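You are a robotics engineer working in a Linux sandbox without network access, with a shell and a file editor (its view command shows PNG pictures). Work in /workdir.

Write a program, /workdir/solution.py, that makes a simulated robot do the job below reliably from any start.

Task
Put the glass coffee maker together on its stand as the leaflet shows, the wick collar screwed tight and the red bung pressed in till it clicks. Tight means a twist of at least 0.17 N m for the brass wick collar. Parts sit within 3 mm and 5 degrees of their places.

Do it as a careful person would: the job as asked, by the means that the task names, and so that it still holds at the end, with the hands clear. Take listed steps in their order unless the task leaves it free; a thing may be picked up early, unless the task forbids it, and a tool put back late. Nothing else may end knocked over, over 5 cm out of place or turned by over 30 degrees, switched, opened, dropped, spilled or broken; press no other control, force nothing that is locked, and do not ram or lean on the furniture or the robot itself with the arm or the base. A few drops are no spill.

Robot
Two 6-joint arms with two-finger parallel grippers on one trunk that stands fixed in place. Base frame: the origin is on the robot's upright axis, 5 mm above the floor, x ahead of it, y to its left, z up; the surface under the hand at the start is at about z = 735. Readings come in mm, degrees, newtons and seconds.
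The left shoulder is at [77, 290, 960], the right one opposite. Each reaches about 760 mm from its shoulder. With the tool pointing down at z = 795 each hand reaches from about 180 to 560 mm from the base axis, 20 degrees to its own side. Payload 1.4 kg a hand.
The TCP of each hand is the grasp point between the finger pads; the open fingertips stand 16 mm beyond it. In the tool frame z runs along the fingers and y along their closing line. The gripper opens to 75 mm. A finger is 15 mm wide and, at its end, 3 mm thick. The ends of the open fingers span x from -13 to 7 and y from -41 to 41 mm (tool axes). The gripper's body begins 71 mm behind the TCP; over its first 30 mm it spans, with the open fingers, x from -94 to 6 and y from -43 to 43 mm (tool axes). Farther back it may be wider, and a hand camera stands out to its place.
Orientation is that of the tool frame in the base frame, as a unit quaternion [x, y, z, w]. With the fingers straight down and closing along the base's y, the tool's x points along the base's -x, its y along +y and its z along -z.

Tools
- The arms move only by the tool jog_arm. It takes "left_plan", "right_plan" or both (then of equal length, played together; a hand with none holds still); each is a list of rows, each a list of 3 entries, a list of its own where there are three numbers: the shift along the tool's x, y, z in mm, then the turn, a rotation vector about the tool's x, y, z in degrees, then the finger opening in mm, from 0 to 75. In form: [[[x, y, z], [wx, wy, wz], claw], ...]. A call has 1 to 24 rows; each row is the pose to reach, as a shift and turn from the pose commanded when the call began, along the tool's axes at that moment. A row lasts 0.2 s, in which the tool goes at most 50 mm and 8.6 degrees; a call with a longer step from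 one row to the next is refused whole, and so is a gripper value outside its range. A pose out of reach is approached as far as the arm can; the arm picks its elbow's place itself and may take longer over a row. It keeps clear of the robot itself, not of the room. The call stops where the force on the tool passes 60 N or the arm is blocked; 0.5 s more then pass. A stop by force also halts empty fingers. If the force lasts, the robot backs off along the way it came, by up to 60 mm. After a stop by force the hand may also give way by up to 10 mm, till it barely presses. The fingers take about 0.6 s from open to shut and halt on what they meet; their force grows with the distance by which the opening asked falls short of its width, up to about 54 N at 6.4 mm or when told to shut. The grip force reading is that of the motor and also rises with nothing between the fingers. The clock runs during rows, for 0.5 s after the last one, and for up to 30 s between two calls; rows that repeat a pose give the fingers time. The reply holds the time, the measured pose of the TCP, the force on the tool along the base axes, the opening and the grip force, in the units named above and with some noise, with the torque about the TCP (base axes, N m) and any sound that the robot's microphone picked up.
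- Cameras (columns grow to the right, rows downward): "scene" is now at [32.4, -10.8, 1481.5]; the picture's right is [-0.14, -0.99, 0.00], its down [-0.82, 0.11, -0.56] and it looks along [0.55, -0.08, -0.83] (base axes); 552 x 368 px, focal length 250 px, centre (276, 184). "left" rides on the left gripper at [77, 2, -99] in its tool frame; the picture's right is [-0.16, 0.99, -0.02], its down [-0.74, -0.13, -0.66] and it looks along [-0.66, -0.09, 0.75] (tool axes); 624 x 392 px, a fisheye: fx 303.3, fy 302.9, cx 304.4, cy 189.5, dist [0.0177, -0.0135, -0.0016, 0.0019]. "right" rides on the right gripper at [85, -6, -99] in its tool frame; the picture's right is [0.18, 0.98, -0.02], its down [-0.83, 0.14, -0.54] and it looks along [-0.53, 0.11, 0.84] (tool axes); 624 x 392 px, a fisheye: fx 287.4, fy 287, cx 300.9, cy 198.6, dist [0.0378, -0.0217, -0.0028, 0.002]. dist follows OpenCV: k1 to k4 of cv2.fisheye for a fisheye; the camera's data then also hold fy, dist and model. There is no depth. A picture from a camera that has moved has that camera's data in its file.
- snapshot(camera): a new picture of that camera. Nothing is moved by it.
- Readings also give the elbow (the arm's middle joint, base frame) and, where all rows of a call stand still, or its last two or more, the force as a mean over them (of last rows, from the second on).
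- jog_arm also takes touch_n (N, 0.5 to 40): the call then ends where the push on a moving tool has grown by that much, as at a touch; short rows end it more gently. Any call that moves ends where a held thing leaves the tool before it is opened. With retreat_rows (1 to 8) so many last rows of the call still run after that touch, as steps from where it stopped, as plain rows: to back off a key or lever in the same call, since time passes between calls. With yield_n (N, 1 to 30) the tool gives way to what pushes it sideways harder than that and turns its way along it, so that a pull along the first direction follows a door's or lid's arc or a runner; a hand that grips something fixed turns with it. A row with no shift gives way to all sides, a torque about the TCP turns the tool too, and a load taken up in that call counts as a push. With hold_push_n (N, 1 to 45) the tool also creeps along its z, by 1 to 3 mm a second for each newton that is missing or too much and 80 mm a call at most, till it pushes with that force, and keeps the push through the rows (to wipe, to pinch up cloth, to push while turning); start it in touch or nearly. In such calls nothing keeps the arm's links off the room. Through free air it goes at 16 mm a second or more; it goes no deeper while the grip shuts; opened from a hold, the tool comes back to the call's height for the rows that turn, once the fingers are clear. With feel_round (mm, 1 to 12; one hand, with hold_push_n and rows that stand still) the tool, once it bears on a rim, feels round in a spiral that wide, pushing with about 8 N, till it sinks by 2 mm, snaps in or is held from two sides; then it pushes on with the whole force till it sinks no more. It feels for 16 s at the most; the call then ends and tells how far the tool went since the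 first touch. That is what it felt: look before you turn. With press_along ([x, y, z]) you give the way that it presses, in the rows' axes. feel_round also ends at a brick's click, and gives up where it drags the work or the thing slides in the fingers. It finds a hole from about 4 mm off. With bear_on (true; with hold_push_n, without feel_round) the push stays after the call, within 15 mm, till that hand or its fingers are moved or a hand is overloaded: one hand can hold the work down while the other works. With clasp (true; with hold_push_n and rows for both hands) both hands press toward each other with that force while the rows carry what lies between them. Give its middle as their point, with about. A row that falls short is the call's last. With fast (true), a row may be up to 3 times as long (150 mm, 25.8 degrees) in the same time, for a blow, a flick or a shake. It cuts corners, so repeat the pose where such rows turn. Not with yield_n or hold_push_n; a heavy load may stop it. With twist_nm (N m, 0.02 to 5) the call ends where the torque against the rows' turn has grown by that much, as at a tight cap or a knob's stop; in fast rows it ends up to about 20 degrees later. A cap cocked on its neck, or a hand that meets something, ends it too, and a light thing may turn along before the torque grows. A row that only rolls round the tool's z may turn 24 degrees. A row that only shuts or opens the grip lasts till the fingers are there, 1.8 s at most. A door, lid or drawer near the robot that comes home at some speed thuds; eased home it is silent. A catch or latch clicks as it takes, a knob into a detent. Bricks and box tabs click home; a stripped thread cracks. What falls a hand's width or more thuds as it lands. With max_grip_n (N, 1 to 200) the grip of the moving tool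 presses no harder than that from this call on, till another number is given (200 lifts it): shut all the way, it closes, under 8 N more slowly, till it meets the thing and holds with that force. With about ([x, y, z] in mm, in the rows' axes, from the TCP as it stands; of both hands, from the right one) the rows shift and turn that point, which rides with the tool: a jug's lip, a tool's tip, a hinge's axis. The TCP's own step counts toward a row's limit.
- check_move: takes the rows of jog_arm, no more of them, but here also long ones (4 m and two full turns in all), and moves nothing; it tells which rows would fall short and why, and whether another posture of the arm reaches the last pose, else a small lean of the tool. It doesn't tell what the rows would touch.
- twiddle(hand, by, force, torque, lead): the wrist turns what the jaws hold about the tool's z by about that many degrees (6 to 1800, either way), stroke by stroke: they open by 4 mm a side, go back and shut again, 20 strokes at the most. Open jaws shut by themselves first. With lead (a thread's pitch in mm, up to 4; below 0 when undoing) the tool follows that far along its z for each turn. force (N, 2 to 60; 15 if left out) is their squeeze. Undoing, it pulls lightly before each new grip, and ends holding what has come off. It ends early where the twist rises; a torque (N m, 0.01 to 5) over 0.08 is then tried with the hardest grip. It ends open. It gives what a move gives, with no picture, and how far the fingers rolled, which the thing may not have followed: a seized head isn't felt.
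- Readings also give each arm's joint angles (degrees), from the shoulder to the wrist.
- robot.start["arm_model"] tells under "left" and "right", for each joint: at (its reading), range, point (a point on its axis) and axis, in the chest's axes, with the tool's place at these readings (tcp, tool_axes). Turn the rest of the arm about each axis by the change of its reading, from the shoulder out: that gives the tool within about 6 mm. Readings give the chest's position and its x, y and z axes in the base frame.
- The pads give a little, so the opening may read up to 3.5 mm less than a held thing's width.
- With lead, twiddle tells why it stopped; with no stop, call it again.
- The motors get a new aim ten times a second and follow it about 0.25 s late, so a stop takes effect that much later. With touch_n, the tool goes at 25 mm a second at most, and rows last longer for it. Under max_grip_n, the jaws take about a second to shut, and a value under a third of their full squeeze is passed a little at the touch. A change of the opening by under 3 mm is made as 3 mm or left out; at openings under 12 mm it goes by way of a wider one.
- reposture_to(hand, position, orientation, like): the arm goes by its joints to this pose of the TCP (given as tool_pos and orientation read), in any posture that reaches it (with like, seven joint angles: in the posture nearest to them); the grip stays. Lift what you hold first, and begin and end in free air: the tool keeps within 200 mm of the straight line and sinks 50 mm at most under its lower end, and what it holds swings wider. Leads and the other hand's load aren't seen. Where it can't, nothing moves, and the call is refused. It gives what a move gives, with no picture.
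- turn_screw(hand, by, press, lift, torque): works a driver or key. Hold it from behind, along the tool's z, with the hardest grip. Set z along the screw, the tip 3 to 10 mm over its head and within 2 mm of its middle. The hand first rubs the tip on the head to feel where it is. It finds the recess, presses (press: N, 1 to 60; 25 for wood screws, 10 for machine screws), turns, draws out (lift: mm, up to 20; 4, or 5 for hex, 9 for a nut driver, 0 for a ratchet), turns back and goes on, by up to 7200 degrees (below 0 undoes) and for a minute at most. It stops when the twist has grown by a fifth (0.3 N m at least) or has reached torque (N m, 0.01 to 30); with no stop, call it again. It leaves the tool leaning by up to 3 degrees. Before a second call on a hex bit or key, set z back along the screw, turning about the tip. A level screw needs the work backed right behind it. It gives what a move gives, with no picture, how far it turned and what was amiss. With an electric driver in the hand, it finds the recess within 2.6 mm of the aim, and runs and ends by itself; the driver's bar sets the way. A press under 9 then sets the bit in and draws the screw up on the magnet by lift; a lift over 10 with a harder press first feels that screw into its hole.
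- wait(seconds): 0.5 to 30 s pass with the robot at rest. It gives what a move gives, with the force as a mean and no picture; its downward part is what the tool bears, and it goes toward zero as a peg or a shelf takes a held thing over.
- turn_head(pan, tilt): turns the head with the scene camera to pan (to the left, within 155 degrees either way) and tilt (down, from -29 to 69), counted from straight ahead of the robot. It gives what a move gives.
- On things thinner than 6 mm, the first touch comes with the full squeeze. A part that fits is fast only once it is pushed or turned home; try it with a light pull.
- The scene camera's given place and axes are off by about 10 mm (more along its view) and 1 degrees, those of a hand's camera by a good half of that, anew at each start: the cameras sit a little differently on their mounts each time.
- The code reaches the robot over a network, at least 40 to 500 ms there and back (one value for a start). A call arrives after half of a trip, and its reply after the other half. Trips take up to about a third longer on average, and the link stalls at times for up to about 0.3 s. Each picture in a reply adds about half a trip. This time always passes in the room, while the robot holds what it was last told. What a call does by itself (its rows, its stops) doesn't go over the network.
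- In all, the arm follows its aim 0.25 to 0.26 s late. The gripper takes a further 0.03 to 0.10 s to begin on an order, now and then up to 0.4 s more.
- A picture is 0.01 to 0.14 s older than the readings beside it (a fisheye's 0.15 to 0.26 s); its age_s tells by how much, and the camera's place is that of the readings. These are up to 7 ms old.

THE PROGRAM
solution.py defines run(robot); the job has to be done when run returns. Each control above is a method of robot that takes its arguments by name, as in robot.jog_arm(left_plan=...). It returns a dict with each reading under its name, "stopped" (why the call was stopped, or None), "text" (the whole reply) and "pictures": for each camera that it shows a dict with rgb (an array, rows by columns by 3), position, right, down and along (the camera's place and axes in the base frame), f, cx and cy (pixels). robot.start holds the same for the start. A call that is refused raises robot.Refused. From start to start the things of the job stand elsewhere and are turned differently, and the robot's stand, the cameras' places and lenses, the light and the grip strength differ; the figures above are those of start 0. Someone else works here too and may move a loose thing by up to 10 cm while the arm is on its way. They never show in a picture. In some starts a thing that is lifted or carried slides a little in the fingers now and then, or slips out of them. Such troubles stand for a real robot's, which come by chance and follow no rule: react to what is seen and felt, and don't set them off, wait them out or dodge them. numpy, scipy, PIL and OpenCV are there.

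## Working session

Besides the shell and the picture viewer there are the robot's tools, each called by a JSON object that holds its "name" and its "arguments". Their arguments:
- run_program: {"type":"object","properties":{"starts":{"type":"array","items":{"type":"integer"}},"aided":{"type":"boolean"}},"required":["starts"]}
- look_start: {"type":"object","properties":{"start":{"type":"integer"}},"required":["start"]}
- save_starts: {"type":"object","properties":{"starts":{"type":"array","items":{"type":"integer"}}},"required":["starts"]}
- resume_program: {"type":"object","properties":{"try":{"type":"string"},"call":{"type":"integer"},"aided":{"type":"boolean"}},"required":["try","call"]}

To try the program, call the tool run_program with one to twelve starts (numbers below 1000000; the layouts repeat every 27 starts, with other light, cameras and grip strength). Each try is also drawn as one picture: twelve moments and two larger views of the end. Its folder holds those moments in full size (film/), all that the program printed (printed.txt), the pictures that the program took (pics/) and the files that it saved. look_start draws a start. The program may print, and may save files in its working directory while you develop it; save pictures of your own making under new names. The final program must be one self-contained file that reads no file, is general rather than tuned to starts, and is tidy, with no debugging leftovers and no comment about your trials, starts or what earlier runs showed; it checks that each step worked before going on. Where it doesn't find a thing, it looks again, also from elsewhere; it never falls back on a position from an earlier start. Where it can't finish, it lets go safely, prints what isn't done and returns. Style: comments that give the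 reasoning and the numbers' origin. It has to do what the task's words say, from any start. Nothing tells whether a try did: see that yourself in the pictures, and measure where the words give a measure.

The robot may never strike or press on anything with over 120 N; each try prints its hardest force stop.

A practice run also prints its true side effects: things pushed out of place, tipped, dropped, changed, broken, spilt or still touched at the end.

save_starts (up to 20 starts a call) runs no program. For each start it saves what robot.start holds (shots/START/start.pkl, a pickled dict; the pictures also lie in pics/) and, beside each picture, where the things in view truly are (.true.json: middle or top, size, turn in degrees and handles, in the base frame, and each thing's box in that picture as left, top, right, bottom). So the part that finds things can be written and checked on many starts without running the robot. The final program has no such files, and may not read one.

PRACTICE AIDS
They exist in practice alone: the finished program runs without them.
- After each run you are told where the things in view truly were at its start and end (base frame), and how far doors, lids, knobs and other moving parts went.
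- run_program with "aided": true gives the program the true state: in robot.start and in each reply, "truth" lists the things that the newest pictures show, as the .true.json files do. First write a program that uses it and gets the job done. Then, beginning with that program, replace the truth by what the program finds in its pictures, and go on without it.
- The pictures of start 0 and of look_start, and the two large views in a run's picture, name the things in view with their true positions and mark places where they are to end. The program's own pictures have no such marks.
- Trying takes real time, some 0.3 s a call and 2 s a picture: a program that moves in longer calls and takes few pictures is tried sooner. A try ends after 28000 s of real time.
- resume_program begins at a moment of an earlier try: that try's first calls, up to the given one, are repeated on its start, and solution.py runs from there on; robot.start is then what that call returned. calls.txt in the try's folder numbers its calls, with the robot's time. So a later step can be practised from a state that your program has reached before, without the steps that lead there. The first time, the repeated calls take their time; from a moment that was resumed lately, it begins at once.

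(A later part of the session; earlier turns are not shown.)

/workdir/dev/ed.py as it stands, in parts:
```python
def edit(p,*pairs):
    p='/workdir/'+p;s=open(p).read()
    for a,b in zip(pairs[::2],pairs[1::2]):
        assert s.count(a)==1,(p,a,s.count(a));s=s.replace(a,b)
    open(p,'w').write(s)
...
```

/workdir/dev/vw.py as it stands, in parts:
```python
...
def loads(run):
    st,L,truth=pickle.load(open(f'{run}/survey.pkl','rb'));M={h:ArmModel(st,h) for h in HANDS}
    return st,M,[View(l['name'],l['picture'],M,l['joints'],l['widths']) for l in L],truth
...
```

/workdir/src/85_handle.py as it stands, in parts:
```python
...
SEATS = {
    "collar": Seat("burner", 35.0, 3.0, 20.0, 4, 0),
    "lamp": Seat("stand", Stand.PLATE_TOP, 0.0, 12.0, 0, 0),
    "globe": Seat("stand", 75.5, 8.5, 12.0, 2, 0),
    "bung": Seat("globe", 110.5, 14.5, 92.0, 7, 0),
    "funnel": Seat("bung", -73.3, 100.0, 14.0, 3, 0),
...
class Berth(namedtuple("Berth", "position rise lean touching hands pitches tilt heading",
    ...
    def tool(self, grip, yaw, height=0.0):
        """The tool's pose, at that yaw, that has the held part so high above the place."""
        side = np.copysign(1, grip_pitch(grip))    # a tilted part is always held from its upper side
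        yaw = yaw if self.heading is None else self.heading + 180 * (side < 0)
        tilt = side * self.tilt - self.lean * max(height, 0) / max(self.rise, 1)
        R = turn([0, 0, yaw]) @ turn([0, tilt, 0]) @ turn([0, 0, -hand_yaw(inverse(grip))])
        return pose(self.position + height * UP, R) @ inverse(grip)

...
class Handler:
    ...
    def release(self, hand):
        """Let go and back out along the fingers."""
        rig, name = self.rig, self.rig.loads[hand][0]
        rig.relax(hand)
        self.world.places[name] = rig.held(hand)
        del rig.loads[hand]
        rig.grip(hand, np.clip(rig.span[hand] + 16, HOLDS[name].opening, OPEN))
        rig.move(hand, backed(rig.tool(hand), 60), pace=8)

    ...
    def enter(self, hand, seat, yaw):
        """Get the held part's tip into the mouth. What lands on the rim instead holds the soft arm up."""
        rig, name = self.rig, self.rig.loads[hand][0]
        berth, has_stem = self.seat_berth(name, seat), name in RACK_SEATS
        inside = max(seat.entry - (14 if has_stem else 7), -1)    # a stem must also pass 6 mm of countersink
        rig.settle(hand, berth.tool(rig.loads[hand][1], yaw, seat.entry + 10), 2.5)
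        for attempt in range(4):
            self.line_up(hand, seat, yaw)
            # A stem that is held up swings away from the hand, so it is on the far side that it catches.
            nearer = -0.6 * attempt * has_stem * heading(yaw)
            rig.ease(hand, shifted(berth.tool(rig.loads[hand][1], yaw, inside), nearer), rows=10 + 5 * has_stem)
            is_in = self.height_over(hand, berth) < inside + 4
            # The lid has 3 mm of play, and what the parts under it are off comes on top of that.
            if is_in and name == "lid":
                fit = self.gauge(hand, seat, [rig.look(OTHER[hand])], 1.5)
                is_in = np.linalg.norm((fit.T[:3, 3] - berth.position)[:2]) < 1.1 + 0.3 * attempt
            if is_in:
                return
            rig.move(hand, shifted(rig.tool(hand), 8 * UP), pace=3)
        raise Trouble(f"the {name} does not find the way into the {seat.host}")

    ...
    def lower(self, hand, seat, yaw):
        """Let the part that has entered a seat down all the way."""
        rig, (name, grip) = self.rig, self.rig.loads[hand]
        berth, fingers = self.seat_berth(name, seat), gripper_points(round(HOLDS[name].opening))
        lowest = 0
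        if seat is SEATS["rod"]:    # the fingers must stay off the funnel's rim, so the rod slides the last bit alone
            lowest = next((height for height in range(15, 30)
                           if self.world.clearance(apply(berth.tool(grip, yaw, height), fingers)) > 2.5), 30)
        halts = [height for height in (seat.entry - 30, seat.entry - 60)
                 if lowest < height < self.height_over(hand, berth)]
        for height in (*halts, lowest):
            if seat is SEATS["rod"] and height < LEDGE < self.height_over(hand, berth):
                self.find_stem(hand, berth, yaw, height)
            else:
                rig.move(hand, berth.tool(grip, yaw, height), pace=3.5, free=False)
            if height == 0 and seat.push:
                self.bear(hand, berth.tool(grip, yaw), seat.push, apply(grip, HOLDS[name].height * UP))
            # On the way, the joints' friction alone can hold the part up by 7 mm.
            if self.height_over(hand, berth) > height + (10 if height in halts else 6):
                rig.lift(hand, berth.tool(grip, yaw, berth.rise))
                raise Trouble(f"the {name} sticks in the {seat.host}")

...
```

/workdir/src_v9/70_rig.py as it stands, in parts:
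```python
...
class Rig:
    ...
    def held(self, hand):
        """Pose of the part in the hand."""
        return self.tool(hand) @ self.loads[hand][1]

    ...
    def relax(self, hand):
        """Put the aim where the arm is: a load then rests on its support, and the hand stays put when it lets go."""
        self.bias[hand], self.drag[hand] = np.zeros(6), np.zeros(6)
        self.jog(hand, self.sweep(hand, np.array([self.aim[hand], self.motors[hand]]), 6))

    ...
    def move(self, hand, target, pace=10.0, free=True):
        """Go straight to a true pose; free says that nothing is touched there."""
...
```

```bash
cd /workdir && cat src/70_rig.py
```

```text
# ------------------------------------------------------------------- moving

OPEN = 75.0
ROWS = 24       # the most that a call takes
MARGIN = 22.0   # kept from things on the way: fast moves trail and cut corners by up to 15 mm
GUARD = 18.0    # the robot stops an arm about this far short of the other
# From how the joints trail their aims, in free air and when bearing on the table: the springs
# (80 and 10 N m a radian, here per degree) and the degrees that friction holds each joint back.
STIFFNESS = np.radians([80, 80, 80, 10, 10, 10])
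FRICTION = np.array([0.11, 0.2, 0.13, 0.19, 0.16, 0.14])
# A fading tremor of the aims leaves each joint where it would be without friction. With these
# signs the joints' swings all but cancel at the tool.
TREMOR = FRICTION * [1, 1, -1, 1, 1, -1]
LEVERS = [700, 700, 500, 300, 220, 130]    # from each joint's axis to the farthest point that it moves
# The detours that are tried: so far up, and so far back toward the shoulder.
DETOURS = ((50, 0), (0, 60), (70, 60), (130, 20), (0, 150), (130, 110), (220, 40), (220, 140), (320, 80), (320, 200))


class Dropped(Trouble):
    def __init__(self, name, hand):
        super().__init__(f"the {name} slipped out of the {hand} hand")
        self.name, self.hand = name, hand


class Rig:
    """The robot as calibrated: where its hands truly are, and how to bring them somewhere."""

    def __init__(self, robot, world):
        self.robot, self.world, self.reply = robot, world, robot.start
        self.models = {hand: ArmModel(robot.start, hand) for hand in HANDS}
        self.motors = {hand: self.models[hand].read_joints(robot.start) for hand in HANDS}
        self.aim = dict(self.motors)
        self.aim_unsure = dict.fromkeys(HANDS, False)
        # Per joint: the backlash taken up, and what the aim is ahead for friction and for the load.
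        self.play, self.drag, self.bias = ({hand: np.zeros(6) for hand in HANDS} for _ in range(3))
        self.opening = dict.fromkeys(HANDS, OPEN)    # as last ordered
        self.loads = {}                              # per hand, the held part's name and pose in the tool frame
        self.span = {}                               # per hand, the opening that was read on that part
        self.barred = {hand: [] for hand in HANDS}   # postures in which the robot would not go on
        self.heard = ""

    def call(self, name, **arguments):
        self.reply = getattr(self.robot, name)(**arguments)
        for hand in HANDS:
            motors = self.models[hand].read_joints(self.reply)
            self.play[hand] = np.clip(self.play[hand] + motors - self.motors[hand], -BACKLASH, BACKLASH)
            self.motors[hand] = motors
        self.heard += f" {self.reply.get('heard') or ''}"
        return self.reply

    def joints(self, hand):
        return self.motors[hand] - self.play[hand]

    def tool(self, hand):
        return self.models[hand].true_chain(self.joints(hand))[0]

    def held(self, hand):
        """Pose of the part in the hand."""
        return self.tool(hand) @ self.loads[hand][1]

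    def width(self, hand):
        return self.reply[hand + "_width"]

    def look(self, hand):
        self.call("wait", seconds=0.5)    # a picture is up to 0.26 s old, so the arm must have been still
        picture, model = self.robot.snapshot(camera=hand)["pictures"][hand], self.models[hand]
        # The camera's place is given more finely than the joints' angles.
        self.motors[hand] = model.invert(camera_pose(picture) @ inverse(model.mount), self.motors[hand])
        joints, widths = {h: self.joints(h) for h in HANDS}, {h: self.width(h) for h in HANDS}
        return View(hand, picture, self.models, joints, widths, self.loads)

    # ---- what is free

    def solve(self, hand, T, guess=None, slack=3.0):
        """Motor angles for a true pose that keep off the joints' limits, or None."""
        model = self.models[hand]
        if guess is None:
            # Elbow up, arm turned toward the target, wrist rolled to the hand's heading.
            azimuth = bearing(T[:3, 3] - model.base)
            guess = [azimuth * model.axes[0][2], 35, 95, 0, 90, np.clip(wrap(hand_yaw(T) - azimuth), -100, 100)]
        joints = model.solve(T, guess)
        return joints if joints is not None and model.slack(joints) >= slack else None

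    def clearance(self, hand, joints, width=None, touching=(), wary=False, bare=False):
        """Least distance of the arm and, unless bare, its load from the room and the other arm.

        The fingers and the load may come as near as they like to the things named in touching.
        """
        T, pivots, _ = self.models[hand].true_chain(joints)
        points = gripper_points(round(self.width(hand) if width is None else width))
        fingers, body = points[points[:, 2] > -70], points[points[:, 2] <= -70]
        if hand in self.loads and not bare:
            name, grip = self.loads[hand]
            fingers = np.vstack([fingers, apply(grip, SHAPES[name].surface)])
        centres, radii = arm_balls(self.models[hand], T, pivots)
        groups = ((apply(T, fingers), 0.0, touching),
                  (np.vstack([centres, apply(T, body)]), np.r_[radii, np.zeros(len(body))], ()))
        gaps = [4 * np.abs(joints - barred).max() - 10 for barred in self.barred[hand]]    # free from 8 degrees off
        if OTHER[hand] not in touching:
            gaps += [self.arm_gap(OTHER[hand], points, radii) - GUARD for points, radii, _ in groups]
        return min(gaps + [self.world.clearance(*group, wary) for group in groups])

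    def arm_gap(self, hand, points, radii):
        """Least distance from some balls to an arm and to what it holds."""
        T, pivots, _ = self.models[hand].true_chain(self.motors[hand])
        centres, sizes = arm_balls(self.models[hand], T, pivots)
        gaps = (np.linalg.norm(points[:, None] - centres, axis=-1) - sizes).min(1)
        gripper = gripper_tree(round(self.width(hand)))
        gaps = np.minimum(gaps, gripper.query(apply(inverse(T), points), distance_upper_bound=200)[0] - 3)
        if hand in self.loads:
            name, grip = self.loads[hand]
            gaps = np.minimum(gaps, SHAPES[name].distance(apply(inverse(T @ grip), points)))
        return float((gaps - radii).min())

    def route(self, hand, goal):
        """Postures that lead to the goal: straight if that is free, else over and behind things."""
        start, model = self.motors[hand], self.models[hand]
        ends = np.array([model.true_chain(joints)[0][:3, 3] for joints in (start, goal)])
        tight = np.array([self.clearance(hand, joints) for joints in (start, goal)])
        tight = tight - 0.3 * np.abs(tight) - 1

        def is_free(first, last, wary=False):
            # The margin asked for grows with the distance from the ends, where it may be tight.
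            sweep = np.abs(np.radians(last - first)) @ LEVERS    # mm that any point moves at most
            share = 0.0
            while share < 1:
                joints = first + share * (last - first)
                room = self.clearance(hand, joints, wary=wary)
                away = np.linalg.norm(ends - model.true_chain(joints)[0][:3, 3], axis=1)
                if room < min(MARGIN, *(tight + 0.15 * away)):
                    return False
                share += np.clip(room - MARGIN / 2, 8.0, 80.0) / max(sweep, 1e-6)
            return True

        def detours(joints):
            T = model.true_chain(joints)[0]
            back = unit((model.base - T[:3, 3]) * [1, 1, 0])
            for up, behind in DETOURS:
                via = self.solve(hand, shifted(T, up * UP + behind * back), joints)
                if via is not None and is_free(joints, via):
                    yield via

        if is_free(start, goal, wary=np.linalg.norm(ends[1] - ends[0]) > 40):
            return [goal]
        ways = [[a, b, goal] for a, b in product([start, *detours(start)], [goal, *detours(goal)])]
        ways.sort(key=lambda way: np.abs(np.diff([start] + way, axis=0))[:, :4].sum())
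        way = next((way for wary in (True, False) for way in ways if is_free(way[0], way[1], wary)), None)
        return way or self.explore(model, start, goal, is_free)

    @staticmethod
    def explore(model, start, goal, is_free):
        """A way out of a tight corner: trees of random free steps grow from both ends till they see each other."""
        random, trees = np.random.default_rng(0), ([[start]], [[goal]])
        for n in range(600):
            tree, other = trees[n % 2], trees[1 - n % 2]
            target = tree[0][0] + random.normal(size=6) * [30, 25, 30, 30, 30, 20]
            branch = min(tree, key=lambda branch: np.linalg.norm(branch[-1] - target))
            joints = branch[-1] + 25 * unit(target - branch[-1])
            if model.slack(joints) > 3 and is_free(joints, branch[-1]):
                tree.append(branch + [joints])
                partner = min(other, key=lambda branch: np.linalg.norm(branch[-1] - joints))
                if is_free(joints, partner[-1]):
                    return (tree[-1] + partner[::-1])[::(-1) ** n][1:]
        return None

    # ---- moves

    def jog(self, hand, aims, **options):
        """Send postures as rows; False if the robot stopped. Rows count from the last aim, so that is kept track of."""
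        model = self.models[hand]
        for first in range(0, len(aims), ROWS):
            origin, batch = inverse(model.chain(self.aim[hand])[0]), aims[first:first + ROWS]
            steps = [origin @ model.chain(aim)[0] for aim in batch]
            rows = [[T[:3, 3].tolist(), turn_of(T[:3, :3]).tolist(), self.opening[hand]] for T in steps]
            reply = self.call("jog_arm", **{hand + "_plan": rows}, **options)
            stopped = reply["stopped"] or any("out of reach" in key for key in reply)
            # After a stop the robot has put its aim about where the arm is.
            self.aim[hand] = self.motors[hand] if stopped else batch[-1]
            self.aim_unsure[hand] |= bool(stopped)
            self.feel_loads()
            if stopped:
                return False
        return True

    def feel_loads(self):
        for hand in list(self.loads):
            if self.width(hand) < self.span[hand] - 5:
                name, grip = self.loads.pop(hand)
                self.world.places[name], self.bias[hand] = self.tool(hand) @ grip, np.zeros(6)
                raise Dropped(name, hand)

    def sweep(self, hand, aims, pace):
        """Rows through these aims at so many mm each (a fifth as many degrees), easing in and out if fast."""
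        legs = [np.linspace(a, b, int(np.abs(b - a).max() / 3) + 2)[1:] for a, b in zip(aims[:-1], aims[1:])]
        marks = np.vstack([aims[:1], *legs])
        poses = [self.models[hand].chain(mark)[0] for mark in marks]
        steps = [max(distance, 5 * angle, 1e-6) for distance, angle in map(apart, poses[:-1], poses[1:])]
        length = np.cumsum([0, *steps])
        weights = np.ones(int(length[-1] / pace) + 1)
        if pace > 12 and length[-1] > 12:
            weights = np.r_[0.4, weights, 0.4]
        along = np.cumsum(weights) / weights.sum() * length[-1]
        return list(np.stack([np.interp(along, length, angles) for angles in marks.T], 1))

    def lead(self, hand, postures):
        """Aims that bring the motors to these postures: each joint's is ahead by what its friction takes."""
        aims, last = [], self.motors[hand]
        for posture in postures:
            step = posture - last
            self.drag[hand] = np.where(np.abs(step) > 0.05, FRICTION * np.sign(step), self.drag[hand])
            aims.append(posture + self.bias[hand] + self.drag[hand])
            last = posture
        return aims

    def adapt(self, hand):
        """In free air, what the arm is still off its aim comes from its load: allow for it from now on."""
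        if self.aim_unsure[hand]:
            self.aim[hand], self.aim_unsure[hand] = self.motors[hand] + self.bias[hand] + self.drag[hand], False
        model = self.models[hand]
        lag = model.chain(self.motors[hand])[0][:3, 3] - model.chain(self.aim[hand] - self.drag[hand])[0][:3, 3]
        if lag[2] > 9 or np.hypot(*lag[:2]) > 14 - 0.7 * min(lag[2], 0):    # no part's weight does that
            self.relax(hand)
            raise Trouble(f"the {hand} hand has met something")
        # Every move ends some 0.15 degrees off by chance, so a small surprise counts for little.
        surprise = self.aim[hand] - self.motors[hand] - self.drag[hand] - self.bias[hand]
        self.bias[hand] = self.bias[hand] + np.clip(np.abs(surprise).max(), 0.35, 0.9) * surprise

    def relax(self, hand):
        """Put the aim where the arm is: a load then rests on its support, and the hand stays put when it lets go."""
        self.bias[hand], self.drag[hand] = np.zeros(6), np.zeros(6)
        self.jog(hand, self.sweep(hand, np.array([self.aim[hand], self.motors[hand]]), 6))

    def travel(self, hand, goal):
        """Bring the arm to a posture by a free way."""
        way = None if goal is None else self.route(hand, goal)
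        if way is None:
            raise Trouble(f"no free way for the {hand} arm")
        for postures in (way, [goal]):    # once more if the load has turned out to be other than allowed for
            aims, pace = [self.aim[hand]] + self.lead(hand, postures), 24 if hand in self.loads else 38
            rows = [row for leg in zip(aims[:-1], aims[1:]) for row in self.sweep(hand, np.array(leg), pace)]
            if not self.jog(hand, rows):
                break
            self.adapt(hand)
            if np.abs(self.motors[hand] - goal).max() < 4:
                return
        self.barred[hand].append(self.motors[hand])
        raise Trouble(f"the {hand} arm did not get through")

    def follow(self, hand, poses, pace, force=(0, 0, 0), point=(0, 0, 0), **options):
        """Go through true poses while bearing with a force at a point of the tool frame.

        The joints are springs of very unlike stiffness, so an aim straight beyond the point would
        push askew. Each joint's aim is instead ahead by just the torque that the force asks of it.
        """
        postures, torques = [self.motors[hand]], []
        for target in poses:
            joints = self.solve(hand, target, postures[-1], slack=-3)
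            if joints is None:
                raise Trouble(f"out of the {hand} arm's reach")
            T, pivots, axes = self.models[hand].true_chain(joints)
            postures.append(joints + self.play[hand])
            torques.append(np.cross(axes, apply(T, point) - pivots) @ force / 1000)
        aims = np.array(self.lead(hand, postures[1:])) + np.array(torques) / STIFFNESS
        return self.jog(hand, self.sweep(hand, np.vstack([self.aim[hand], aims]), pace), **options)

    def move(self, hand, target, pace=10.0, free=True):
        """Go straight to a true pose; free says that nothing is touched there."""
        start = self.tool(hand)
        distance, angle = apart(start, target)
        count = int(max(distance / 10, angle / 5)) + 1
        if not self.follow(hand, [between(start, target, (n + 1) / count) for n in range(count)], pace):
            raise Trouble(f"the {hand} hand was stopped")
        if free:
            self.adapt(hand)

    def lift(self, hand, target):
        """Raise the held part to a pose of the tool, pulling along its axis with just the force that it takes.

        A wrist that is left to sag under that force drags the part along, or jams it in its seat.
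        """
        start, point = self.tool(hand), apply(self.loads[hand][1], SHAPES[self.loads[hand][0]].height / 2 * UP)
        height, risen, short, force = max(target[2, 3] - start[2, 3], 4), 0.0, np.inf, 0.0
        for _ in range(40):
            goal = min(risen + (4 if short > 2.5 else 20), height)
            self.follow(hand, [between(start, target, goal / height)], 5, force * UP, point)
            risen = self.tool(hand)[2, 3] - start[2, 3]
            if risen > height - 3:
                return self.adapt(hand)
            short = goal - risen
            force = min(force + np.clip(short / 5, -1, 1), 20)    # the arm gives about 5 mm a newton
        self.relax(hand)
        raise Trouble(f"the {self.loads[hand][0]} does not come up")

    def ease(self, hand, target, rows=2):
        """A move of some millimetres, spread over so many rows, and freed of friction by the tremor."""
        joints = self.solve(hand, target, self.motors[hand], slack=-3)
        if joints is None:
            raise Trouble(f"out of the {hand} arm's reach")
        row = np.arange(1, rows + 6)[:, None]
        share, swing = np.minimum(row / rows, 1), (-1) ** row * np.interp(row, [1, rows + 4, rows + 5], [2.2, 0.8, 0])
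        self.jog(hand, list((1 - share) * self.aim[hand] + share * (joints + self.bias[hand]) + swing * TREMOR))
        self.drag[hand], self.play[hand] = np.zeros(6), np.zeros(6)

    def settle(self, hand, target, tolerance=1.2, point=(0, 0, 0)):
        """Bring a point of the tool frame to its place in free air; each try lands within about a millimetre."""
        for attempt in range(6):
            miss = np.linalg.norm((apply(self.tool(hand), point) - apply(target, point)) * [1, 1, 0.6])
            if miss < tolerance * (1 + 0.15 * attempt):
                return
            if miss > 8:
                self.move(hand, target, pace=6)
            else:
                self.ease(hand, target)
                self.adapt(hand)

    def back_off(self, hand):
        """Get clear of things: a load straight up, an empty hand back along its fingers."""
        for _ in range(7 if hand in self.loads else 3):
            T = self.tool(hand)
            T = shifted(T, 20 * (UP if hand in self.loads else -T[:3, 2]))
            is_clear = self.clearance(hand, self.motors[hand], touching=HANDS) > 15
            if is_clear or self.solve(hand, T, self.motors[hand]) is None:
                return
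            self.move(hand, T, pace=5, free=False)

    def grip(self, hand, opening, **options):
        """Order an opening, wait for the fingers and return the width that they reach."""
        self.opening[hand] = float(opening)
        self.jog(hand, [self.aim[hand]] * 4, **options)
        return self.width(hand)
```

```bash
cd /workdir && cat dev/t39.py; cat dev/mk.sh; cat dev/x17.py; cat dev/full.py; cat dev/endst.py; ls; ls runs 2>/dev/null | tail -30
```

```text
exec(open('dev/kv.py').read().split("if __name")[0])
import re
for run in sorted(sum([glob.glob(f'runs/{p}_*') for p in sys.argv[1:]],[])):
    txt=open(run+'/dbg.txt').read()
    m=re.findall(r'^(\d+) \d+s >lower (\w+) Seat\(host=.funnel., height=185',txt,re.M)
    if not m: continue
    n,h=int(m[-1][0]),m[-1][1];M,V,F,L=keep2(run[5:],[n-1]);g=V[n-1].loads[h][1];out=[];P0=None
    for k in range(n,n+6):
        nm,kw,r=L[k-1]
        if h+'_joint angles' not in r: continue
        t={t['name'].split()[-1]:t for t in r['truth']};P=(M[h].true_chain(M[h].read_joints(r))[0]@g)[:3,3]
        if P0 is None: P0=P;c0=np.array(t['lid']['centre']);f0=np.array(t['funnel']['centre'])
        out.append(f"{(P-P0).round(1) if k<n+4 else ''}{(t['lid']['centre']-c0).astype(int) if 'lid' in t else ''}")
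    print(run[5:],(c0-f0).astype(int),*out[1:])
#!/bin/sh
cd /workdir; cat src/[1-8]*.py src/90_job.py dev/h.py dev/full.py "$1" > solution.py; python3 -m py_compile solution.py
def run(robot): go(robot)
trace(Job,'workplace','start_collar','run_down','lift_lamp','take_body','wrench','place_lamp','slide_lamp','assemble','press_bung','lay_aside','recover')
trace(Handler,'put_back','insert','enter','is_home','close_on','set_down','stopover','turn_over');trace(Sight,'review','check','measure_grip','refresh','tour')
Berth.__repr__=lambda s:str(s.position.round(1))
import traceback
def after(cls,n,f):
    g=getattr(cls,n)
    def k(s,*a,**kw):
        out=g(s,*a,**kw);f(s,out,*a,**kw);return out
    setattr(cls,n,k)
def tr(r,n):
    t=r.robot.truth.get('burner' if n=='lamp' else n);return '' if not t else f"| true {t['centre'][:2]} foot {t['foot_top_z'][0]} tilt {t['tilt']}"
def rel(r):
    t=r.robot.truth;return wrap(t['collar']['yaw']-t['burner']['yaw']) if 'collar' in t and 'burner' in t else ''
after(Job,'twist',lambda s,t,h:log('   twist %.3f'%t))
def _fo(s,ok,h,poses,pace,force=(0,0,0),*a,**k):
    if all(s.opening[x]==0 for x in HANDS) and s.width(OTHER[h])>40: log('     w yaw %.1f'%hand_yaw(s.tool(h)),'M',s.reply[h+'_wrist_torque'][2],s.reply[OTHER[h]+'_wrist_torque'][2],'lag6 %.1f'%(s.aim[h]-s.motors[h])[5],'rel',rel(s))
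    elif pace==5 and a: log('     lift F %.1f'%force[2],(s.tool(h)-poses[-1])[:3,3].round(1),'z %.0f'%s.tool(h)[2,3],'ang %.1f'%apart(s.tool(h),poses[-1])[1])
    elif s.opening[h]==27: log('     p',np.round(force[2]),s.tool(h)[:3,3].round(1),s.reply[h+'_force'],list(k),tr(s,'bung'))
after(Rig,'follow',_fo)
def _ea(s,o,h,T,rows=2):
    if rows>2: n,g=s.loads[h];log('   ease in',n,(s.held(h)[:3,3]-(T@g)[:3,3]).round(1),tr(s,n))
after(Rig,'ease',_ea)
after(Handler,'close_on',lambda s,o,h,n,*a,**k:log('   closed',o,s.rig.width(h),tr(s.rig,n),*(('rel',rel(s.rig),tr(s.rig,'collar')) if n=='lamp' else ())))
after(Sight,'measure_grip',lambda s,o,h:log('   grip',o,s.rig.held(h)[:3,3].round(1),'lean %.1f'%lean(s.rig.held(h)),tr(s.rig,s.rig.loads[h][0])))
after(Handler,'is_home',lambda s,o,n,h:log('   home',o,tr(s.rig,n)))
_ad=Rig.adapt
def _adapt(s,h):
    m=s.models[h];lag=m.chain(s.motors[h])[0][:3,3]-m.chain(s.aim[h]-s.drag[h])[0][:3,3]
    if lag[2]>5 or np.hypot(*lag[:2])>7-0.5*min(lag[2],0): log('   LAG',h,lag.round(1),s.aim_unsure[h],list(s.loads))
    return _ad(s,h)
Rig.adapt=_adapt
_ff=Sight.find_fallen
def ff(s,n,v):
    q=QUIET[0];QUIET[0]=True
    try: f=_ff(s,n,v)
    finally: QUIET[0]=q
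    log('   fallen',n,middle(n,f.T).round(1),'lean %.0f head %.0f share %.2f n %d'%(lean(f.T),bearing(f.T[:3,2]),f.share,f.count),tr(s.rig,n));return f
Sight.find_fallen=ff
def job_of(robot,path=None):
    r=begin(robot,path);j=Job.__new__(Job);j.rig,j.world=r,r.world;j.sight=Sight(r);j.handler=Handler(r,j.sight);return j
def go(robot,path=None,first=0,last=99,pre=None):
    j=job_of(robot,path);r=j.rig;cnt=[0]
    def wrapped(step):
        def f():
            try: step()
            except Exception as e:
                log('TROUBLE',r.robot.n,repr(e),' < '.join(f.name for f in traceback.extract_tb(e.__traceback__)[::-1] if len(f.name)>1));tell(r,*r.robot.fresh);cnt[0]+=1;mark(r,f'trouble{cnt[0]}');raise
        return f
    try:
        if pre: pre(j)
        for k,(text,step) in enumerate(j.steps()):
            if first<=k<=last:
                QUIET[0]=k==0
                if not j.attempt(text,wrapped(step)): log('FAILED',text);break
                mark(r,f'step{k}')
                if k==0: log({n:T[:3,3].round(1).tolist() for n,T in r.world.places.items()});tell(r,*r.robot.truth)
        j.attempt('clear',wrapped(j.withdraw))
    finally: finish(r)
import pickle,glob,sys,numpy as np
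for run in sorted(glob.glob('runs/'+sys.argv[1]+'*')):
    try: d=pickle.load(open(run+'/state_step9.pkl','rb'))
    except Exception as e: continue
    t=d['truth'];z=t['stand']['foot_top_z'][0];a=np.radians(t['stand']['yaw']+90);c=np.array(t['stand']['centre'][:2])+12.1*np.array([np.cos(a),np.sin(a)])
    print(run[5:],'%.0fs'%d['reply']['time_s'],' '.join('%s %.1f %.0f/%.0f t%d'%(n[:3],np.linalg.norm(t[n]['centre'][:2]-c),t[n]['foot_top_z'][0]-z,t[n]['foot_top_z'][1]-z,t[n]['tilt']) for n in ('burner','collar','globe','bung','funnel','rod','lid')))
__pycache__
dev
pics
runs
shots
solution.py
src
src_old
src_v1
src_v2
src_v3
src_v4
src_v5
src_v6
src_v7
src_v8
src_v9
start0
v
042_start20
042_start21
042_start22
042_start23
043_start14
043_start41
043_start68
044_start14
044_start15
044_start16
044_start17
044_start18
044_start22
044_start41
044_start68
045_start14
045_start41
045_start42
045_start44
045_start45
045_start68
046_start43
046_start46
046_start47
046_start48
046_start49
046_start50
046_start68
046_start95
047_start47
```

```bash
cd /workdir && timeout 500 python3 dev/t39.py 045 046; python3 dev/endst.py 045; python3 dev/endst.py 046; cat src/45_parts.py | head -80
```

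```text
045_start14 [ -1  -1 109] [ 0.2  0.9 -0.6][ 0  0 -1] [-0.5  1.5 -2.2][ 0  1 -2] [-1.   1.9 -2.7][ 0  1 -2] [ 0  1 -2] [ 0  1 -2]
045_start41 [  0   1 107] [-0.1 -0.6 -0.2][0 0 0] [-0.  -0.3  0.9][0 0 1] [ 0.2 -0.1  1.9][0 0 0] [0 0 0] [0 0 0]
045_start42 [  0   1 108] [-0.1 -0.   0. ][0 0 0] [-0.7 -1.4 -1.5][-1 -1 -2] [ 0.  -0.3 -1.6][-1 -1 -2] [-1 -1 -2] [-1 -1 -2]
045_start44 [  0   1 107] [-0.3 -0.1 -0.1][-1  0  0] [-1.5 -0.8 -1. ][-2 -1  0] [-0.7  0.3 -0.8][-2 -1 -1] [-2 -1 -1] [-2 -1 -1]
045_start45 [ -1   0 108] [ 0.6 -0.5 -0.4][ 1 -1  0] [ 0.1  0.3 -1. ][ 1  0 -1] [-0.   0.2  0.3][ 0  0 -2] [ 0  0 -2] [ 0  0 -2]
045_start68 [  0  -1 108] [0. 0. 0.][0 0 0] [-0.7 -0.4 -1.6][ 0  0 -1] [-0.6 -0.4 -1.6][ 0  0 -1] [ 0  0 -1] [ 0  0 -1]
046_start43 [  0  -1 107] [-1.3 -1.   0.7][0 0 0] [-0.5  0.6 -0.1][-1  0 -1] [-1.7 -0.5  0.2][-1  0 -1] [-1  0 -1] [-1  0 -1]
046_start46 [  2  -1 107] [-0.6  0.7 -0. ][-1  0  0] [-0.6  0.7  0.1][-1  0  0] [0.1 1.  0.9][-1  0 -1] [-1  0 -1] [-1  0 -1]
046_start48 [  0  -1 108] [0.8 1.9 0.2][1 1 0] [ 0.4 -0.1  0.4][0 1 0] [0.5 1.1 1.5][ 0  1 -2] [ 0  1 -2] [ 0  1 -2]
046_start49 [  1   0 107] [-0.4  0.4  0. ][0 0 0] [ 0.8  1.  -0.1][1 0 0] [ 0.8  0.9 -1. ][1 0 0] [1 0 0] [1 0 0]
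046_start50 [  1   0 107] [-0.4  1.   0.4][-1  0  0] [-0.4  1.1  0.1][-1  0  0] [-0.8  1.2 -0.4][-1  0 -1] [-1  0 -1] [-1  0 -1]
046_start68 [  0   0 107] [-0.  -0.1 -0.1][0 0 0] [-0.3 -0.8 -0.2][0 0 0] [ 0.1 -1.2  1.2][0 0 0] [0 0 0] [0 0 0]
046_start95 [  0   0 107] [-0.3 -0.6  0.3][ 0 -1  0] [-1.2 -1.  -0.5][-1 -1  0] [-0.9 -0.4  0.3][-1 -1  0] [-1 -1  0] [-1 -1  0]
045_start14 1596s bur 0.8 14/52 t0 col 0.8 44/66 t0 glo 0.7 76/201 t0 bun 0.7 186/213 t0 fun 0.7 113/305 t0 rod 0.5 199/298 t1 lid 1.7 298/333 t0
045_start41 1297s bur 0.9 14/52 t0 col 0.9 44/66 t0 glo 0.8 76/201 t0 bun 0.8 186/213 t0 fun 0.9 113/305 t0 rod 0.9 199/298 t1 lid 1.8 298/333 t0
045_start42 1410s bur 0.7 14/52 t0 col 0.7 44/66 t0 glo 0.3 76/201 t0 bun 0.3 186/213 t0 fun 1.3 113/305 t0 rod 1.3 199/298 t2 lid 1.6 298/333 t0
045_start44 1147s bur 0.9 14/52 t0 col 0.9 44/66 t0 glo 1.2 76/201 t0 bun 1.2 186/213 t0 fun 1.4 113/305 t0 rod 1.4 199/298 t0 lid 3.2 298/333 t0
045_start45 1196s bur 0.2 14/52 t0 col 0.2 44/66 t0 glo 0.2 76/201 t0 bun 0.2 186/213 t0 fun 1.2 113/305 t0 rod 1.0 199/298 t2 lid 0.8 298/333 t0
045_start68 1380s bur 0.8 14/52 t0 col 0.8 44/66 t0 glo 0.8 76/201 t0 bun 0.8 186/213 t0 fun 0.8 113/305 t0 rod 0.5 200/298 t0 lid 0.5 298/333 t0
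046_start43 1282s bur 1.4 14/52 t0 col 1.4 44/66 t0 glo 0.9 76/201 t0 bun 0.9 186/213 t0 fun 0.9 113/305 t0 rod 0.9 199/297 t0 lid 2.2 298/333 t0
046_start46 1075s bur 1.0 14/52 t0 col 1.0 44/66 t0 glo 0.1 76/201 t0 bun 0.1 186/213 t0 fun 0.9 113/305 t0 rod 1.3 199/298 t2 lid 2.1 298/333 t0
046_start48 1110s bur 1.9 14/52 t0 col 1.9 44/66 t0 glo 1.0 76/201 t0 bun 1.0 186/213 t0 fun 0.5 113/305 t0 rod 0.5 199/298 t1 lid 0.5 298/333 t0
046_start49 1142s bur 1.4 14/52 t0 col 1.4 44/66 t0 glo 0.6 76/201 t0 bun 0.6 186/213 t0 fun 1.5 113/305 t0 rod 1.5 200/298 t2 lid 2.5 298/333 t0
046_start50 1323s bur 0.6 14/52 t0 col 0.6 44/66 t0 glo 0.6 76/201 t0 bun 0.6 186/213 t0 fun 1.3 113/305 t0 rod 1.3 199/298 t2 lid 1.3 298/333 t0
046_start68 1337s bur 0.8 14/52 t0 col 0.8 44/66 t0 glo 0.8 76/201 t0 bun 0.8 186/213 t0 fun 1.5 113/305 t0 rod 1.5 199/298 t1 lid 1.5 298/333 t0
046_start95 1094s bur 0.8 14/52 t0 col 0.8 44/66 t0 glo 0.8 76/201 t0 bun 0.8 186/213 t0 fun 1.5 113/305 t0 rod 1.5 200/298 t0 lid 0.5 298/333 t0


def box_distance(points, centre, half, rounding=0.0):
    """Signed distance to an upright box with rounded corners."""
    q = np.abs(points - centre) - half + [rounding, rounding, 0]
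    level = np.hypot(*np.maximum(q[..., :2], 0).T).T + np.minimum(q[..., :2].max(-1), 0) - rounding
    return np.hypot(np.maximum(level, 0), np.maximum(q[..., 2], 0)) + np.minimum(np.maximum(level, q[..., 2]), 0)


class Stand:
    """The stand, with its origin on the table under the ring's middle and x toward its post.

    The guide for the burner is a U of low rails that opens toward -x.
    """

    PLATE_TOP = 14.0
    radius, height = 115.0, 90.0
    ring = Lathe([(29.5, 74.5), (36.8, 74.5), (36.8, 84), (30.5, 84)],
                 circles=[(36.8, 84), (36.8, 74.5), (30.5, 84), (29.5, 74.5)], walls=[(36.8, 74.5, 36.8, 84)])
    post = Lathe([(0, 13), (9, 13), (9, 20), (5.3, 23), (5.3, 86), (0, 90)], circles=[], walls=[(5.3, 25, 5.3, 72)])
    post_place = np.array([55.5, 0.0, 0.0])
    # Straight edges of the half with y > 0: plate's top and foot, rails' top and foot, lead-in.
    lines = np.array([(-97, 0, 13, -97, 40, 13), (-79, 58, 13, 55, 58, 13), (72.6, 40, 13, 72.6, 0, 13),
                      (-97, 0, 0, -97, 40, 0), (-79, 58, 0, 55, 58, 0),
                      (-20, 26.4, 19, 25, 26.4, 19), (26.5, 25, 19, 26.5, 0, 19),
                      (-20, 26.4, 13, 25, 26.4, 13), (26.5, 25, 13, 26.5, 0, 13),
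                      (-40, 31.5, 19, -24, 27.2, 19)], float)

    def distance(self, points):
        half = np.where([False, True, False], np.abs(points), points)
        return np.min([box_distance(points, [-12, 0, 6.5], [85, 58, 6.5], 18),
                       self.ring.distance(points), self.post.distance(points - self.post_place),
                       box_distance(points, [45, 0, 79], [9, 5, 4.5]),
                       box_distance(half, [5, 30.5, 16], [28, 4.1, 3]), box_distance(half, [-33, 34, 16], [10, 4.5, 3]),
                       box_distance(points, [30, 0, 16], [3.5, 34, 3])], 0)

    def edges(self, eye, spacing):
        ring, post = self.ring.edges(eye, spacing), self.post.edges(eye - self.post_place, spacing)
        points, tangents = [ring[0], post[0] + self.post_place], [ring[1], post[1]]
        for line in np.vstack([self.lines, self.lines * [1, -1, 1, 1, -1, 1]]):
            count = int(np.linalg.norm(line[3:] - line[:3]) / spacing) + 1
            points.append(line[:3] + (np.arange(count)[:, None] + 0.5) / count * (line[3:] - line[:3]))
            tangents.append(np.tile(unit(line[3:] - line[:3]), (count, 1)))
        return np.vstack(points), np.vstack(tangents)


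# All sizes are measured from close pictures of the parts, good to about half a millimetre.
GLOBE_BALL = arc(44.8, 42.5, 13.0, 81.0)
SHAPES = {
    "stand": Stand(),
    "collar": Lathe([(0, 0), (15, 0), (15, 12.5), (11, 14.3), (3.7, 14.5), (3.7, 19.5), (2, 22), (0, 22)],
                    circles=[(15, 0), (15, 12.5), (3.7, 14.5)], walls=[(15, 0, 15, 12.5), (3.7, 14.5, 3.7, 19.5)]),
    "burner": Lathe([(0, 0), (26, 0), (26, 23.2), (19.5, 30), (10, 31), (10, 38), (6.5, 38), (6.5, 25), (0, 25)],
                    circles=[(26, 0), (26, 23.2), (10, 38), (6.5, 38)],
                    walls=[(26, 0, 26, 23.2), (26, 23.2, 19.5, 30), (10, 31, 10, 38)]),
    # The lamp is the burner with its collar screwed on.
    "lamp": Lathe([(0, 0), (26, 0), (26, 23.2), (19.5, 30), (15, 30.4), (15, 43), (11, 44.8), (3.7, 45), (3.7, 50),
                   (2, 52.5), (0, 52.5)],
                  circles=[(26, 0), (26, 23.2), (15, 30.5), (15, 43), (3.7, 45)],
                  walls=[(26, 0, 26, 23.2), (26, 23.2, 19.5, 30), (15, 30.5, 15, 43), (3.7, 45, 3.7, 50)]),
    "bung": Lathe([(7, 0), (15.2, 0), (17.4, 4), (17.4, 14.3), (22, 14.3), (22, 26.7), (8, 26.7), (7, 23)],
                  circles=[(15.2, 0), (22, 14.3), (22, 26.7), (8, 26.7)],
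                  walls=[(17.4, 4, 17.4, 14.3), (22, 14.3, 22, 26.7)]),
    "lid": Lathe([(0, 0), (30, 0), (30, 6.6), (38, 6.6), (38, 9.6), (10, 16), (11, 18), (11, 33), (8, 35), (0, 35)],
                 circles=[(30, 0), (38, 6.6), (38, 9.6), (11, 33)], walls=[(11, 18, 11, 33)]),
    "globe": Lathe([(0, 0), (27, 0), (28, 9), (36, 9), (36, 11.3)] + GLOBE_BALL
                   + [(20.5, 93), (21.2, 93), (21.2, 122.3), (20.5, 125), (17.7, 125), (17.7, 85), (0, 85)],
                   circles=[(27, 0), (36, 11.3), (21.2, 93), (21.2, 122.3), (17.7, 125)],
                   walls=[(21.2, 93, 21.2, 122.3)] + stretches(GLOBE_BALL)),
    "funnel": Lathe([(4.2, 0), (6, 0), (6, 100), (13, 100), (13, 111), (36, 138), (36, 184), (36.7, 184), (36.7, 192),
                     (33, 192), (33, 139), (4.2, 108)],
                    circles=[(6, 0), (13, 100), (36.7, 184), (36.7, 192), (34.6, 192)],
                    walls=[(36.7, 184, 36.7, 192), (36, 138, 36, 184), (13, 111, 36, 138), (13, 100, 13, 111),
                           (6, 0, 6, 100)]),
    "rod": Lathe([(0, 0), (3.5, 0), (3.5, 24), (11.3, 35), (3.8, 42), (3.8, 77), (6.6, 79), (6.6, 96),
                  (3.7, 97.5), (0, 97.5)],
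                 circles=[(3.7, 97.5)],
                 walls=[(3.3, 3, 3.3, 23), (5.4, 26, 11.3, 35), (11.3, 35, 3.8, 42), (3.8, 42, 3.8, 77),
                        (6.6, 79, 6.6, 96)]),
    # The rack's posts, each with its end of the board.
```

```bash
cd /workdir && rm -rf src_v10 && cp -r src src_v10 && cat > /tmp/e.py <<'EOF'
exec(open('dev/ed.py').read())
edit('src/85_handle.py',
'''        rig, name = self.rig, self.rig.loads[hand][0]
        rig.relax(hand)
        self.world.places[name] = rig.held(hand)
''','''        rig, name = self.rig, self.rig.loads[hand][0]
        if name != "lid":    # that is too light to need it, and any move drags it off centre
            rig.relax(hand)
        self.world.places[name] = rig.held(hand)
''',
'''            else:
                rig.move(hand, berth.tool(grip, yaw, height), pace=3.5, free=False)
''','''            elif seat is not SEATS["lid"]:    # which is down as soon as it has entered
                rig.move(hand, berth.tool(grip, yaw, height), pace=3.5, free=False)
''',
'''        inside = max(seat.entry - (14 if has_stem else 7), -1)    # a stem must also pass 6 mm of countersink
''','''        depth = 14 if has_stem else 7    # a stem must also pass 6 mm of countersink
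        inside = seat.entry - depth if seat.entry > depth else -1
''')
EOF
python3 /tmp/e.py && sh dev/mk.sh dev/x17.py && awk 'length>120' src/*.py; diff -r src src_v10
```

```text
diff -r src/85_handle.py src_v10/85_handle.py
238,239c238
<         if name != "lid":    # that is too light to need it, and any move drags it off centre
<             rig.relax(hand)
---
>         rig.relax(hand)
386,387c385
<         depth = 14 if has_stem else 7    # a stem must also pass 6 mm of countersink
<         inside = seat.entry - depth if seat.entry > depth else -1
---
>         inside = max(seat.entry - (14 if has_stem else 7), -1)    # a stem must also pass 6 mm of countersink
436c434
<             elif seat is not SEATS["lid"]:    # which is down as soon as it has entered
---
>             else:
```

{"name": "run_program", "arguments": {"starts": [44,49,43,46,45,42], "aided": true}}

```text
start 44: the program ran to its end; ended at 1132 s after 610 calls; force stops 0; side effects: none; picture: runs/048_start44/film.png
truly, at the start (base frame, mm): coffee maker stand middle [518.0, -71.0, 781.0], turned -67.0 degrees; copper spirit burner middle [306.0, 77.0, 755.0], turned -93.0 degrees; glass globe middle [516.0, 175.0, 798.0], turned -126.0 degrees; glass funnel middle [525.0, -349.0, 847.0], turned -91.0 degrees; blue filter rod middle [526.0, -259.0, 802.0], turned -91.0 degrees; black funnel lid middle [369.0, -265.0, 753.0], turned -88.0 degrees; brass wick collar middle [448.0, 117.0, 747.0], turned -119.0 degrees; red rubber bung middle [362.0, 172.0, 749.0], turned -48.0 degrees
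truly, at the end (base frame, mm): coffee maker stand middle [518.0, -71.0, 781.0], turned -67.0 degrees; copper spirit burner middle [529.0, -65.0, 769.0], turned 158.0 degrees; glass globe middle [528.0, -67.0, 874.0], turned -149.0 degrees; glass funnel middle [528.0, -67.0, 945.0], turned -58.0 degrees; blue filter rod middle [528.0, -67.0, 985.0], turned -69.0 degrees; black funnel lid middle [529.0, -66.0, 1051.0], turned -112.0 degrees; brass wick collar middle [529.0, -65.0, 791.0], turned 175.0 degrees; red rubber bung middle [528.0, -67.0, 935.0], turned -79.0 degrees
The wick collar holds a twist of 0.43 N m.
The bung has clicked.

start 49: the program ran to its end; ended at 1315 s after 740 calls; force stops 0; side effects: none; picture: runs/048_start49/film.png
truly, at the start (base frame, mm): coffee maker stand middle [492.0, -29.0, 785.0], turned -108.0 degrees; copper spirit burner middle [330.0, 0.0, 759.0], turned -74.0 degrees; glass globe middle [526.0, 290.0, 803.0], turned -110.0 degrees; glass funnel middle [548.0, -316.0, 851.0], turned -91.0 degrees; blue filter rod middle [550.0, -226.0, 806.0], turned -91.0 degrees; black funnel lid middle [412.0, -204.0, 758.0], turned -93.0 degrees; brass wick collar middle [560.0, 118.0, 751.0], turned -99.0 degrees; red rubber bung middle [326.0, 163.0, 754.0], turned -102.0 degrees
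truly, at the end (base frame, mm): coffee maker stand middle [492.0, -29.0, 785.0], turned -108.0 degrees; copper spirit burner middle [503.0, -34.0, 773.0], turned -137.0 degrees; glass globe middle [503.0, -34.0, 879.0], turned -140.0 degrees; glass funnel middle [504.0, -34.0, 949.0], turned -59.0 degrees; blue filter rod middle [503.0, -34.0, 989.0], turned -73.0 degrees; black funnel lid middle [504.0, -34.0, 1056.0], turned -77.0 degrees; brass wick collar middle [503.0, -34.0, 795.0], turned 171.0 degrees; red rubber bung middle [503.0, -34.0, 940.0], turned -131.0 degrees
The wick collar holds a twist of 0.43 N m.
Setting the globe into the ring: the globe slipped out of the left hand
Setting the globe into the ring: the globe slipped out of the left hand
The bung has clicked.

start 43: the program ran to its end; ended at 1237 s after 685 calls; force stops 0; side effects: none; picture: runs/048_start43/film.png
truly, at the start (base frame, mm): coffee maker stand middle [467.0, -76.0, 783.0], turned -66.0 degrees; copper spirit burner middle [415.0, 87.0, 757.0], turned -80.0 degrees; glass globe middle [465.0, 203.0, 800.0], turned -73.0 degrees; glass funnel middle [488.0, -367.0, 849.0], turned -96.0 degrees; blue filter rod middle [497.0, -278.0, 804.0], turned -96.0 degrees; black funnel lid middle [310.0, -253.0, 755.0], turned -114.0 degrees; brass wick collar middle [369.0, 229.0, 749.0], turned -80.0 degrees; red rubber bung middle [580.0, 131.0, 751.0], turned -93.0 degrees; leaflet middle [753.0, 154.0, 870.0], turned -95.0 degrees
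truly, at the end (base frame, mm): coffee maker stand middle [467.0, -76.0, 783.0], turned -66.0 degrees; copper spirit burner middle [478.0, -69.0, 771.0], turned 39.0 degrees; glass globe middle [477.0, -71.0, 876.0], turned -102.0 degrees; glass funnel middle [477.0, -71.0, 947.0], turned -58.0 degrees; blue filter rod middle [477.0, -72.0, 986.0], turned -66.0 degrees; black funnel lid middle [477.0, -72.0, 1053.0], turned -89.0 degrees; brass wick collar middle [478.0, -69.0, 793.0], turned -80.0 degrees; red rubber bung middle [477.0, -71.0, 937.0], turned -118.0 degrees
The wick collar holds a twist of 0.36 N m.
The bung has clicked.
Putting the funnel through the bung: the funnel does not sit right

start 46: the program ran to its end; ended at 1079 s after 635 calls; force stops 0; side effects: none; picture: runs/048_start46/film.png
truly, at the start (base frame, mm): coffee maker stand middle [526.0, -115.0, 776.0], turned -90.0 degrees; copper spirit burner middle [414.0, 59.0, 750.0], turned -89.0 degrees; glass globe middle [555.0, 271.0, 793.0], turned -107.0 degrees; glass funnel middle [542.0, -330.0, 842.0], turned -92.0 degrees; blue filter rod middle [546.0, -240.0, 797.0], turned -92.0 degrees; black funnel lid middle [352.0, -165.0, 748.0], turned -68.0 degrees; brass wick collar middle [360.0, 200.0, 742.0], turned -69.0 degrees; red rubber bung middle [550.0, 150.0, 744.0], turned -90.0 degrees
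truly, at the end (base frame, mm): coffee maker stand middle [527.0, -115.0, 776.0], turned -90.0 degrees; copper spirit burner middle [539.0, -115.0, 764.0], turned -152.0 degrees; glass globe middle [539.0, -115.0, 869.0], turned -143.0 degrees; glass funnel middle [540.0, -115.0, 940.0], turned -67.0 degrees; blue filter rod middle [540.0, -115.0, 980.0], turned -77.0 degrees; black funnel lid middle [540.0, -114.0, 1046.0], turned -101.0 degrees; brass wick collar middle [539.0, -115.0, 786.0], turned -148.0 degrees; red rubber bung middle [539.0, -115.0, 930.0], turned -113.0 degrees
The wick collar holds a twist of 0.47 N m.
The bung has clicked.

start 45: the program ran to its end; ended at 1141 s after 606 calls; force stops 0; side effects: none; picture: runs/048_start45/film.png
truly, at the start (base frame, mm): coffee maker stand middle [493.0, 23.0, 791.0], turned -56.0 degrees; copper spirit burner middle [345.0, 143.0, 765.0], turned -70.0 degrees; glass globe middle [468.0, 312.0, 808.0], turned -61.0 degrees; glass funnel middle [510.0, -262.0, 857.0], turned -88.0 degrees; blue filter rod middle [506.0, -172.0, 812.0], turned -88.0 degrees; black funnel lid middle [318.0, -183.0, 763.0], turned -86.0 degrees; brass wick collar middle [530.0, 204.0, 757.0], turned -106.0 degrees; red rubber bung middle [277.0, 291.0, 759.0], turned -99.0 degrees; leaflet middle [705.0, 361.0, 879.0], turned -84.0 degrees
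truly, at the end (base frame, mm): coffee maker stand middle [493.0, 23.0, 791.0], turned -56.0 degrees; copper spirit burner middle [502.0, 30.0, 779.0], turned 151.0 degrees; glass globe middle [504.0, 29.0, 884.0], turned -93.0 degrees; glass funnel middle [504.0, 29.0, 955.0], turned -56.0 degrees; blue filter rod middle [504.0, 29.0, 995.0], turned -69.0 degrees; black funnel lid middle [505.0, 30.0, 1061.0], turned -55.0 degrees; brass wick collar middle [502.0, 30.0, 801.0], turned 172.0 degrees; red rubber bung middle [504.0, 29.0, 945.0], turned -131.0 degrees
The wick collar holds a twist of 0.36 N m.
The bung has clicked.

start 42: the program ran to its end; ended at 1165 s after 573 calls; force stops 0; side effects: balloon burner on the floor; balloon wick on the floor; picture: runs/048_start42/film.png
truly, at the start (base frame, mm): coffee maker stand middle [487.0, -69.0, 788.0], turned -84.0 degrees; copper spirit burner middle [340.0, 78.0, 762.0], turned -86.0 degrees; glass globe middle [564.0, 266.0, 805.0], turned -110.0 degrees; glass funnel middle [554.0, -337.0, 854.0], turned -90.0 degrees; blue filter rod middle [554.0, -247.0, 809.0], turned -90.0 degrees; black funnel lid middle [389.0, -276.0, 760.0], turned -88.0 degrees; brass wick collar middle [491.0, 77.0, 754.0], turned -110.0 degrees; red rubber bung middle [440.0, 165.0, 756.0], turned -121.0 degrees
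truly, at the end (base frame, mm): coffee maker stand middle [487.0, -69.0, 788.0], turned -84.0 degrees; copper spirit burner middle [293.0, 324.0, 29.0], turned -151.0 degrees; glass globe middle [564.0, 266.0, 805.0], turned -110.0 degrees; glass funnel middle [554.0, -337.0, 854.0], turned -90.0 degrees; blue filter rod middle [554.0, -247.0, 809.0], turned -90.0 degrees; black funnel lid middle [389.0, -276.0, 760.0], turned -88.0 degrees; brass wick collar middle [282.0, 344.0, 29.0], turned -151.0 degrees; red rubber bung middle [440.0, 165.0, 756.0], turned -121.0 degrees
Screwing the wick collar tight: the lamp slipped out of the left hand
Screwing the wick collar tight: cannot find the lamp again
Screwing the wick collar tight: cannot find the lamp again
Screwing the wick collar tight: cannot find the lamp again
Screwing the wick collar tight: cannot find the lamp again
```

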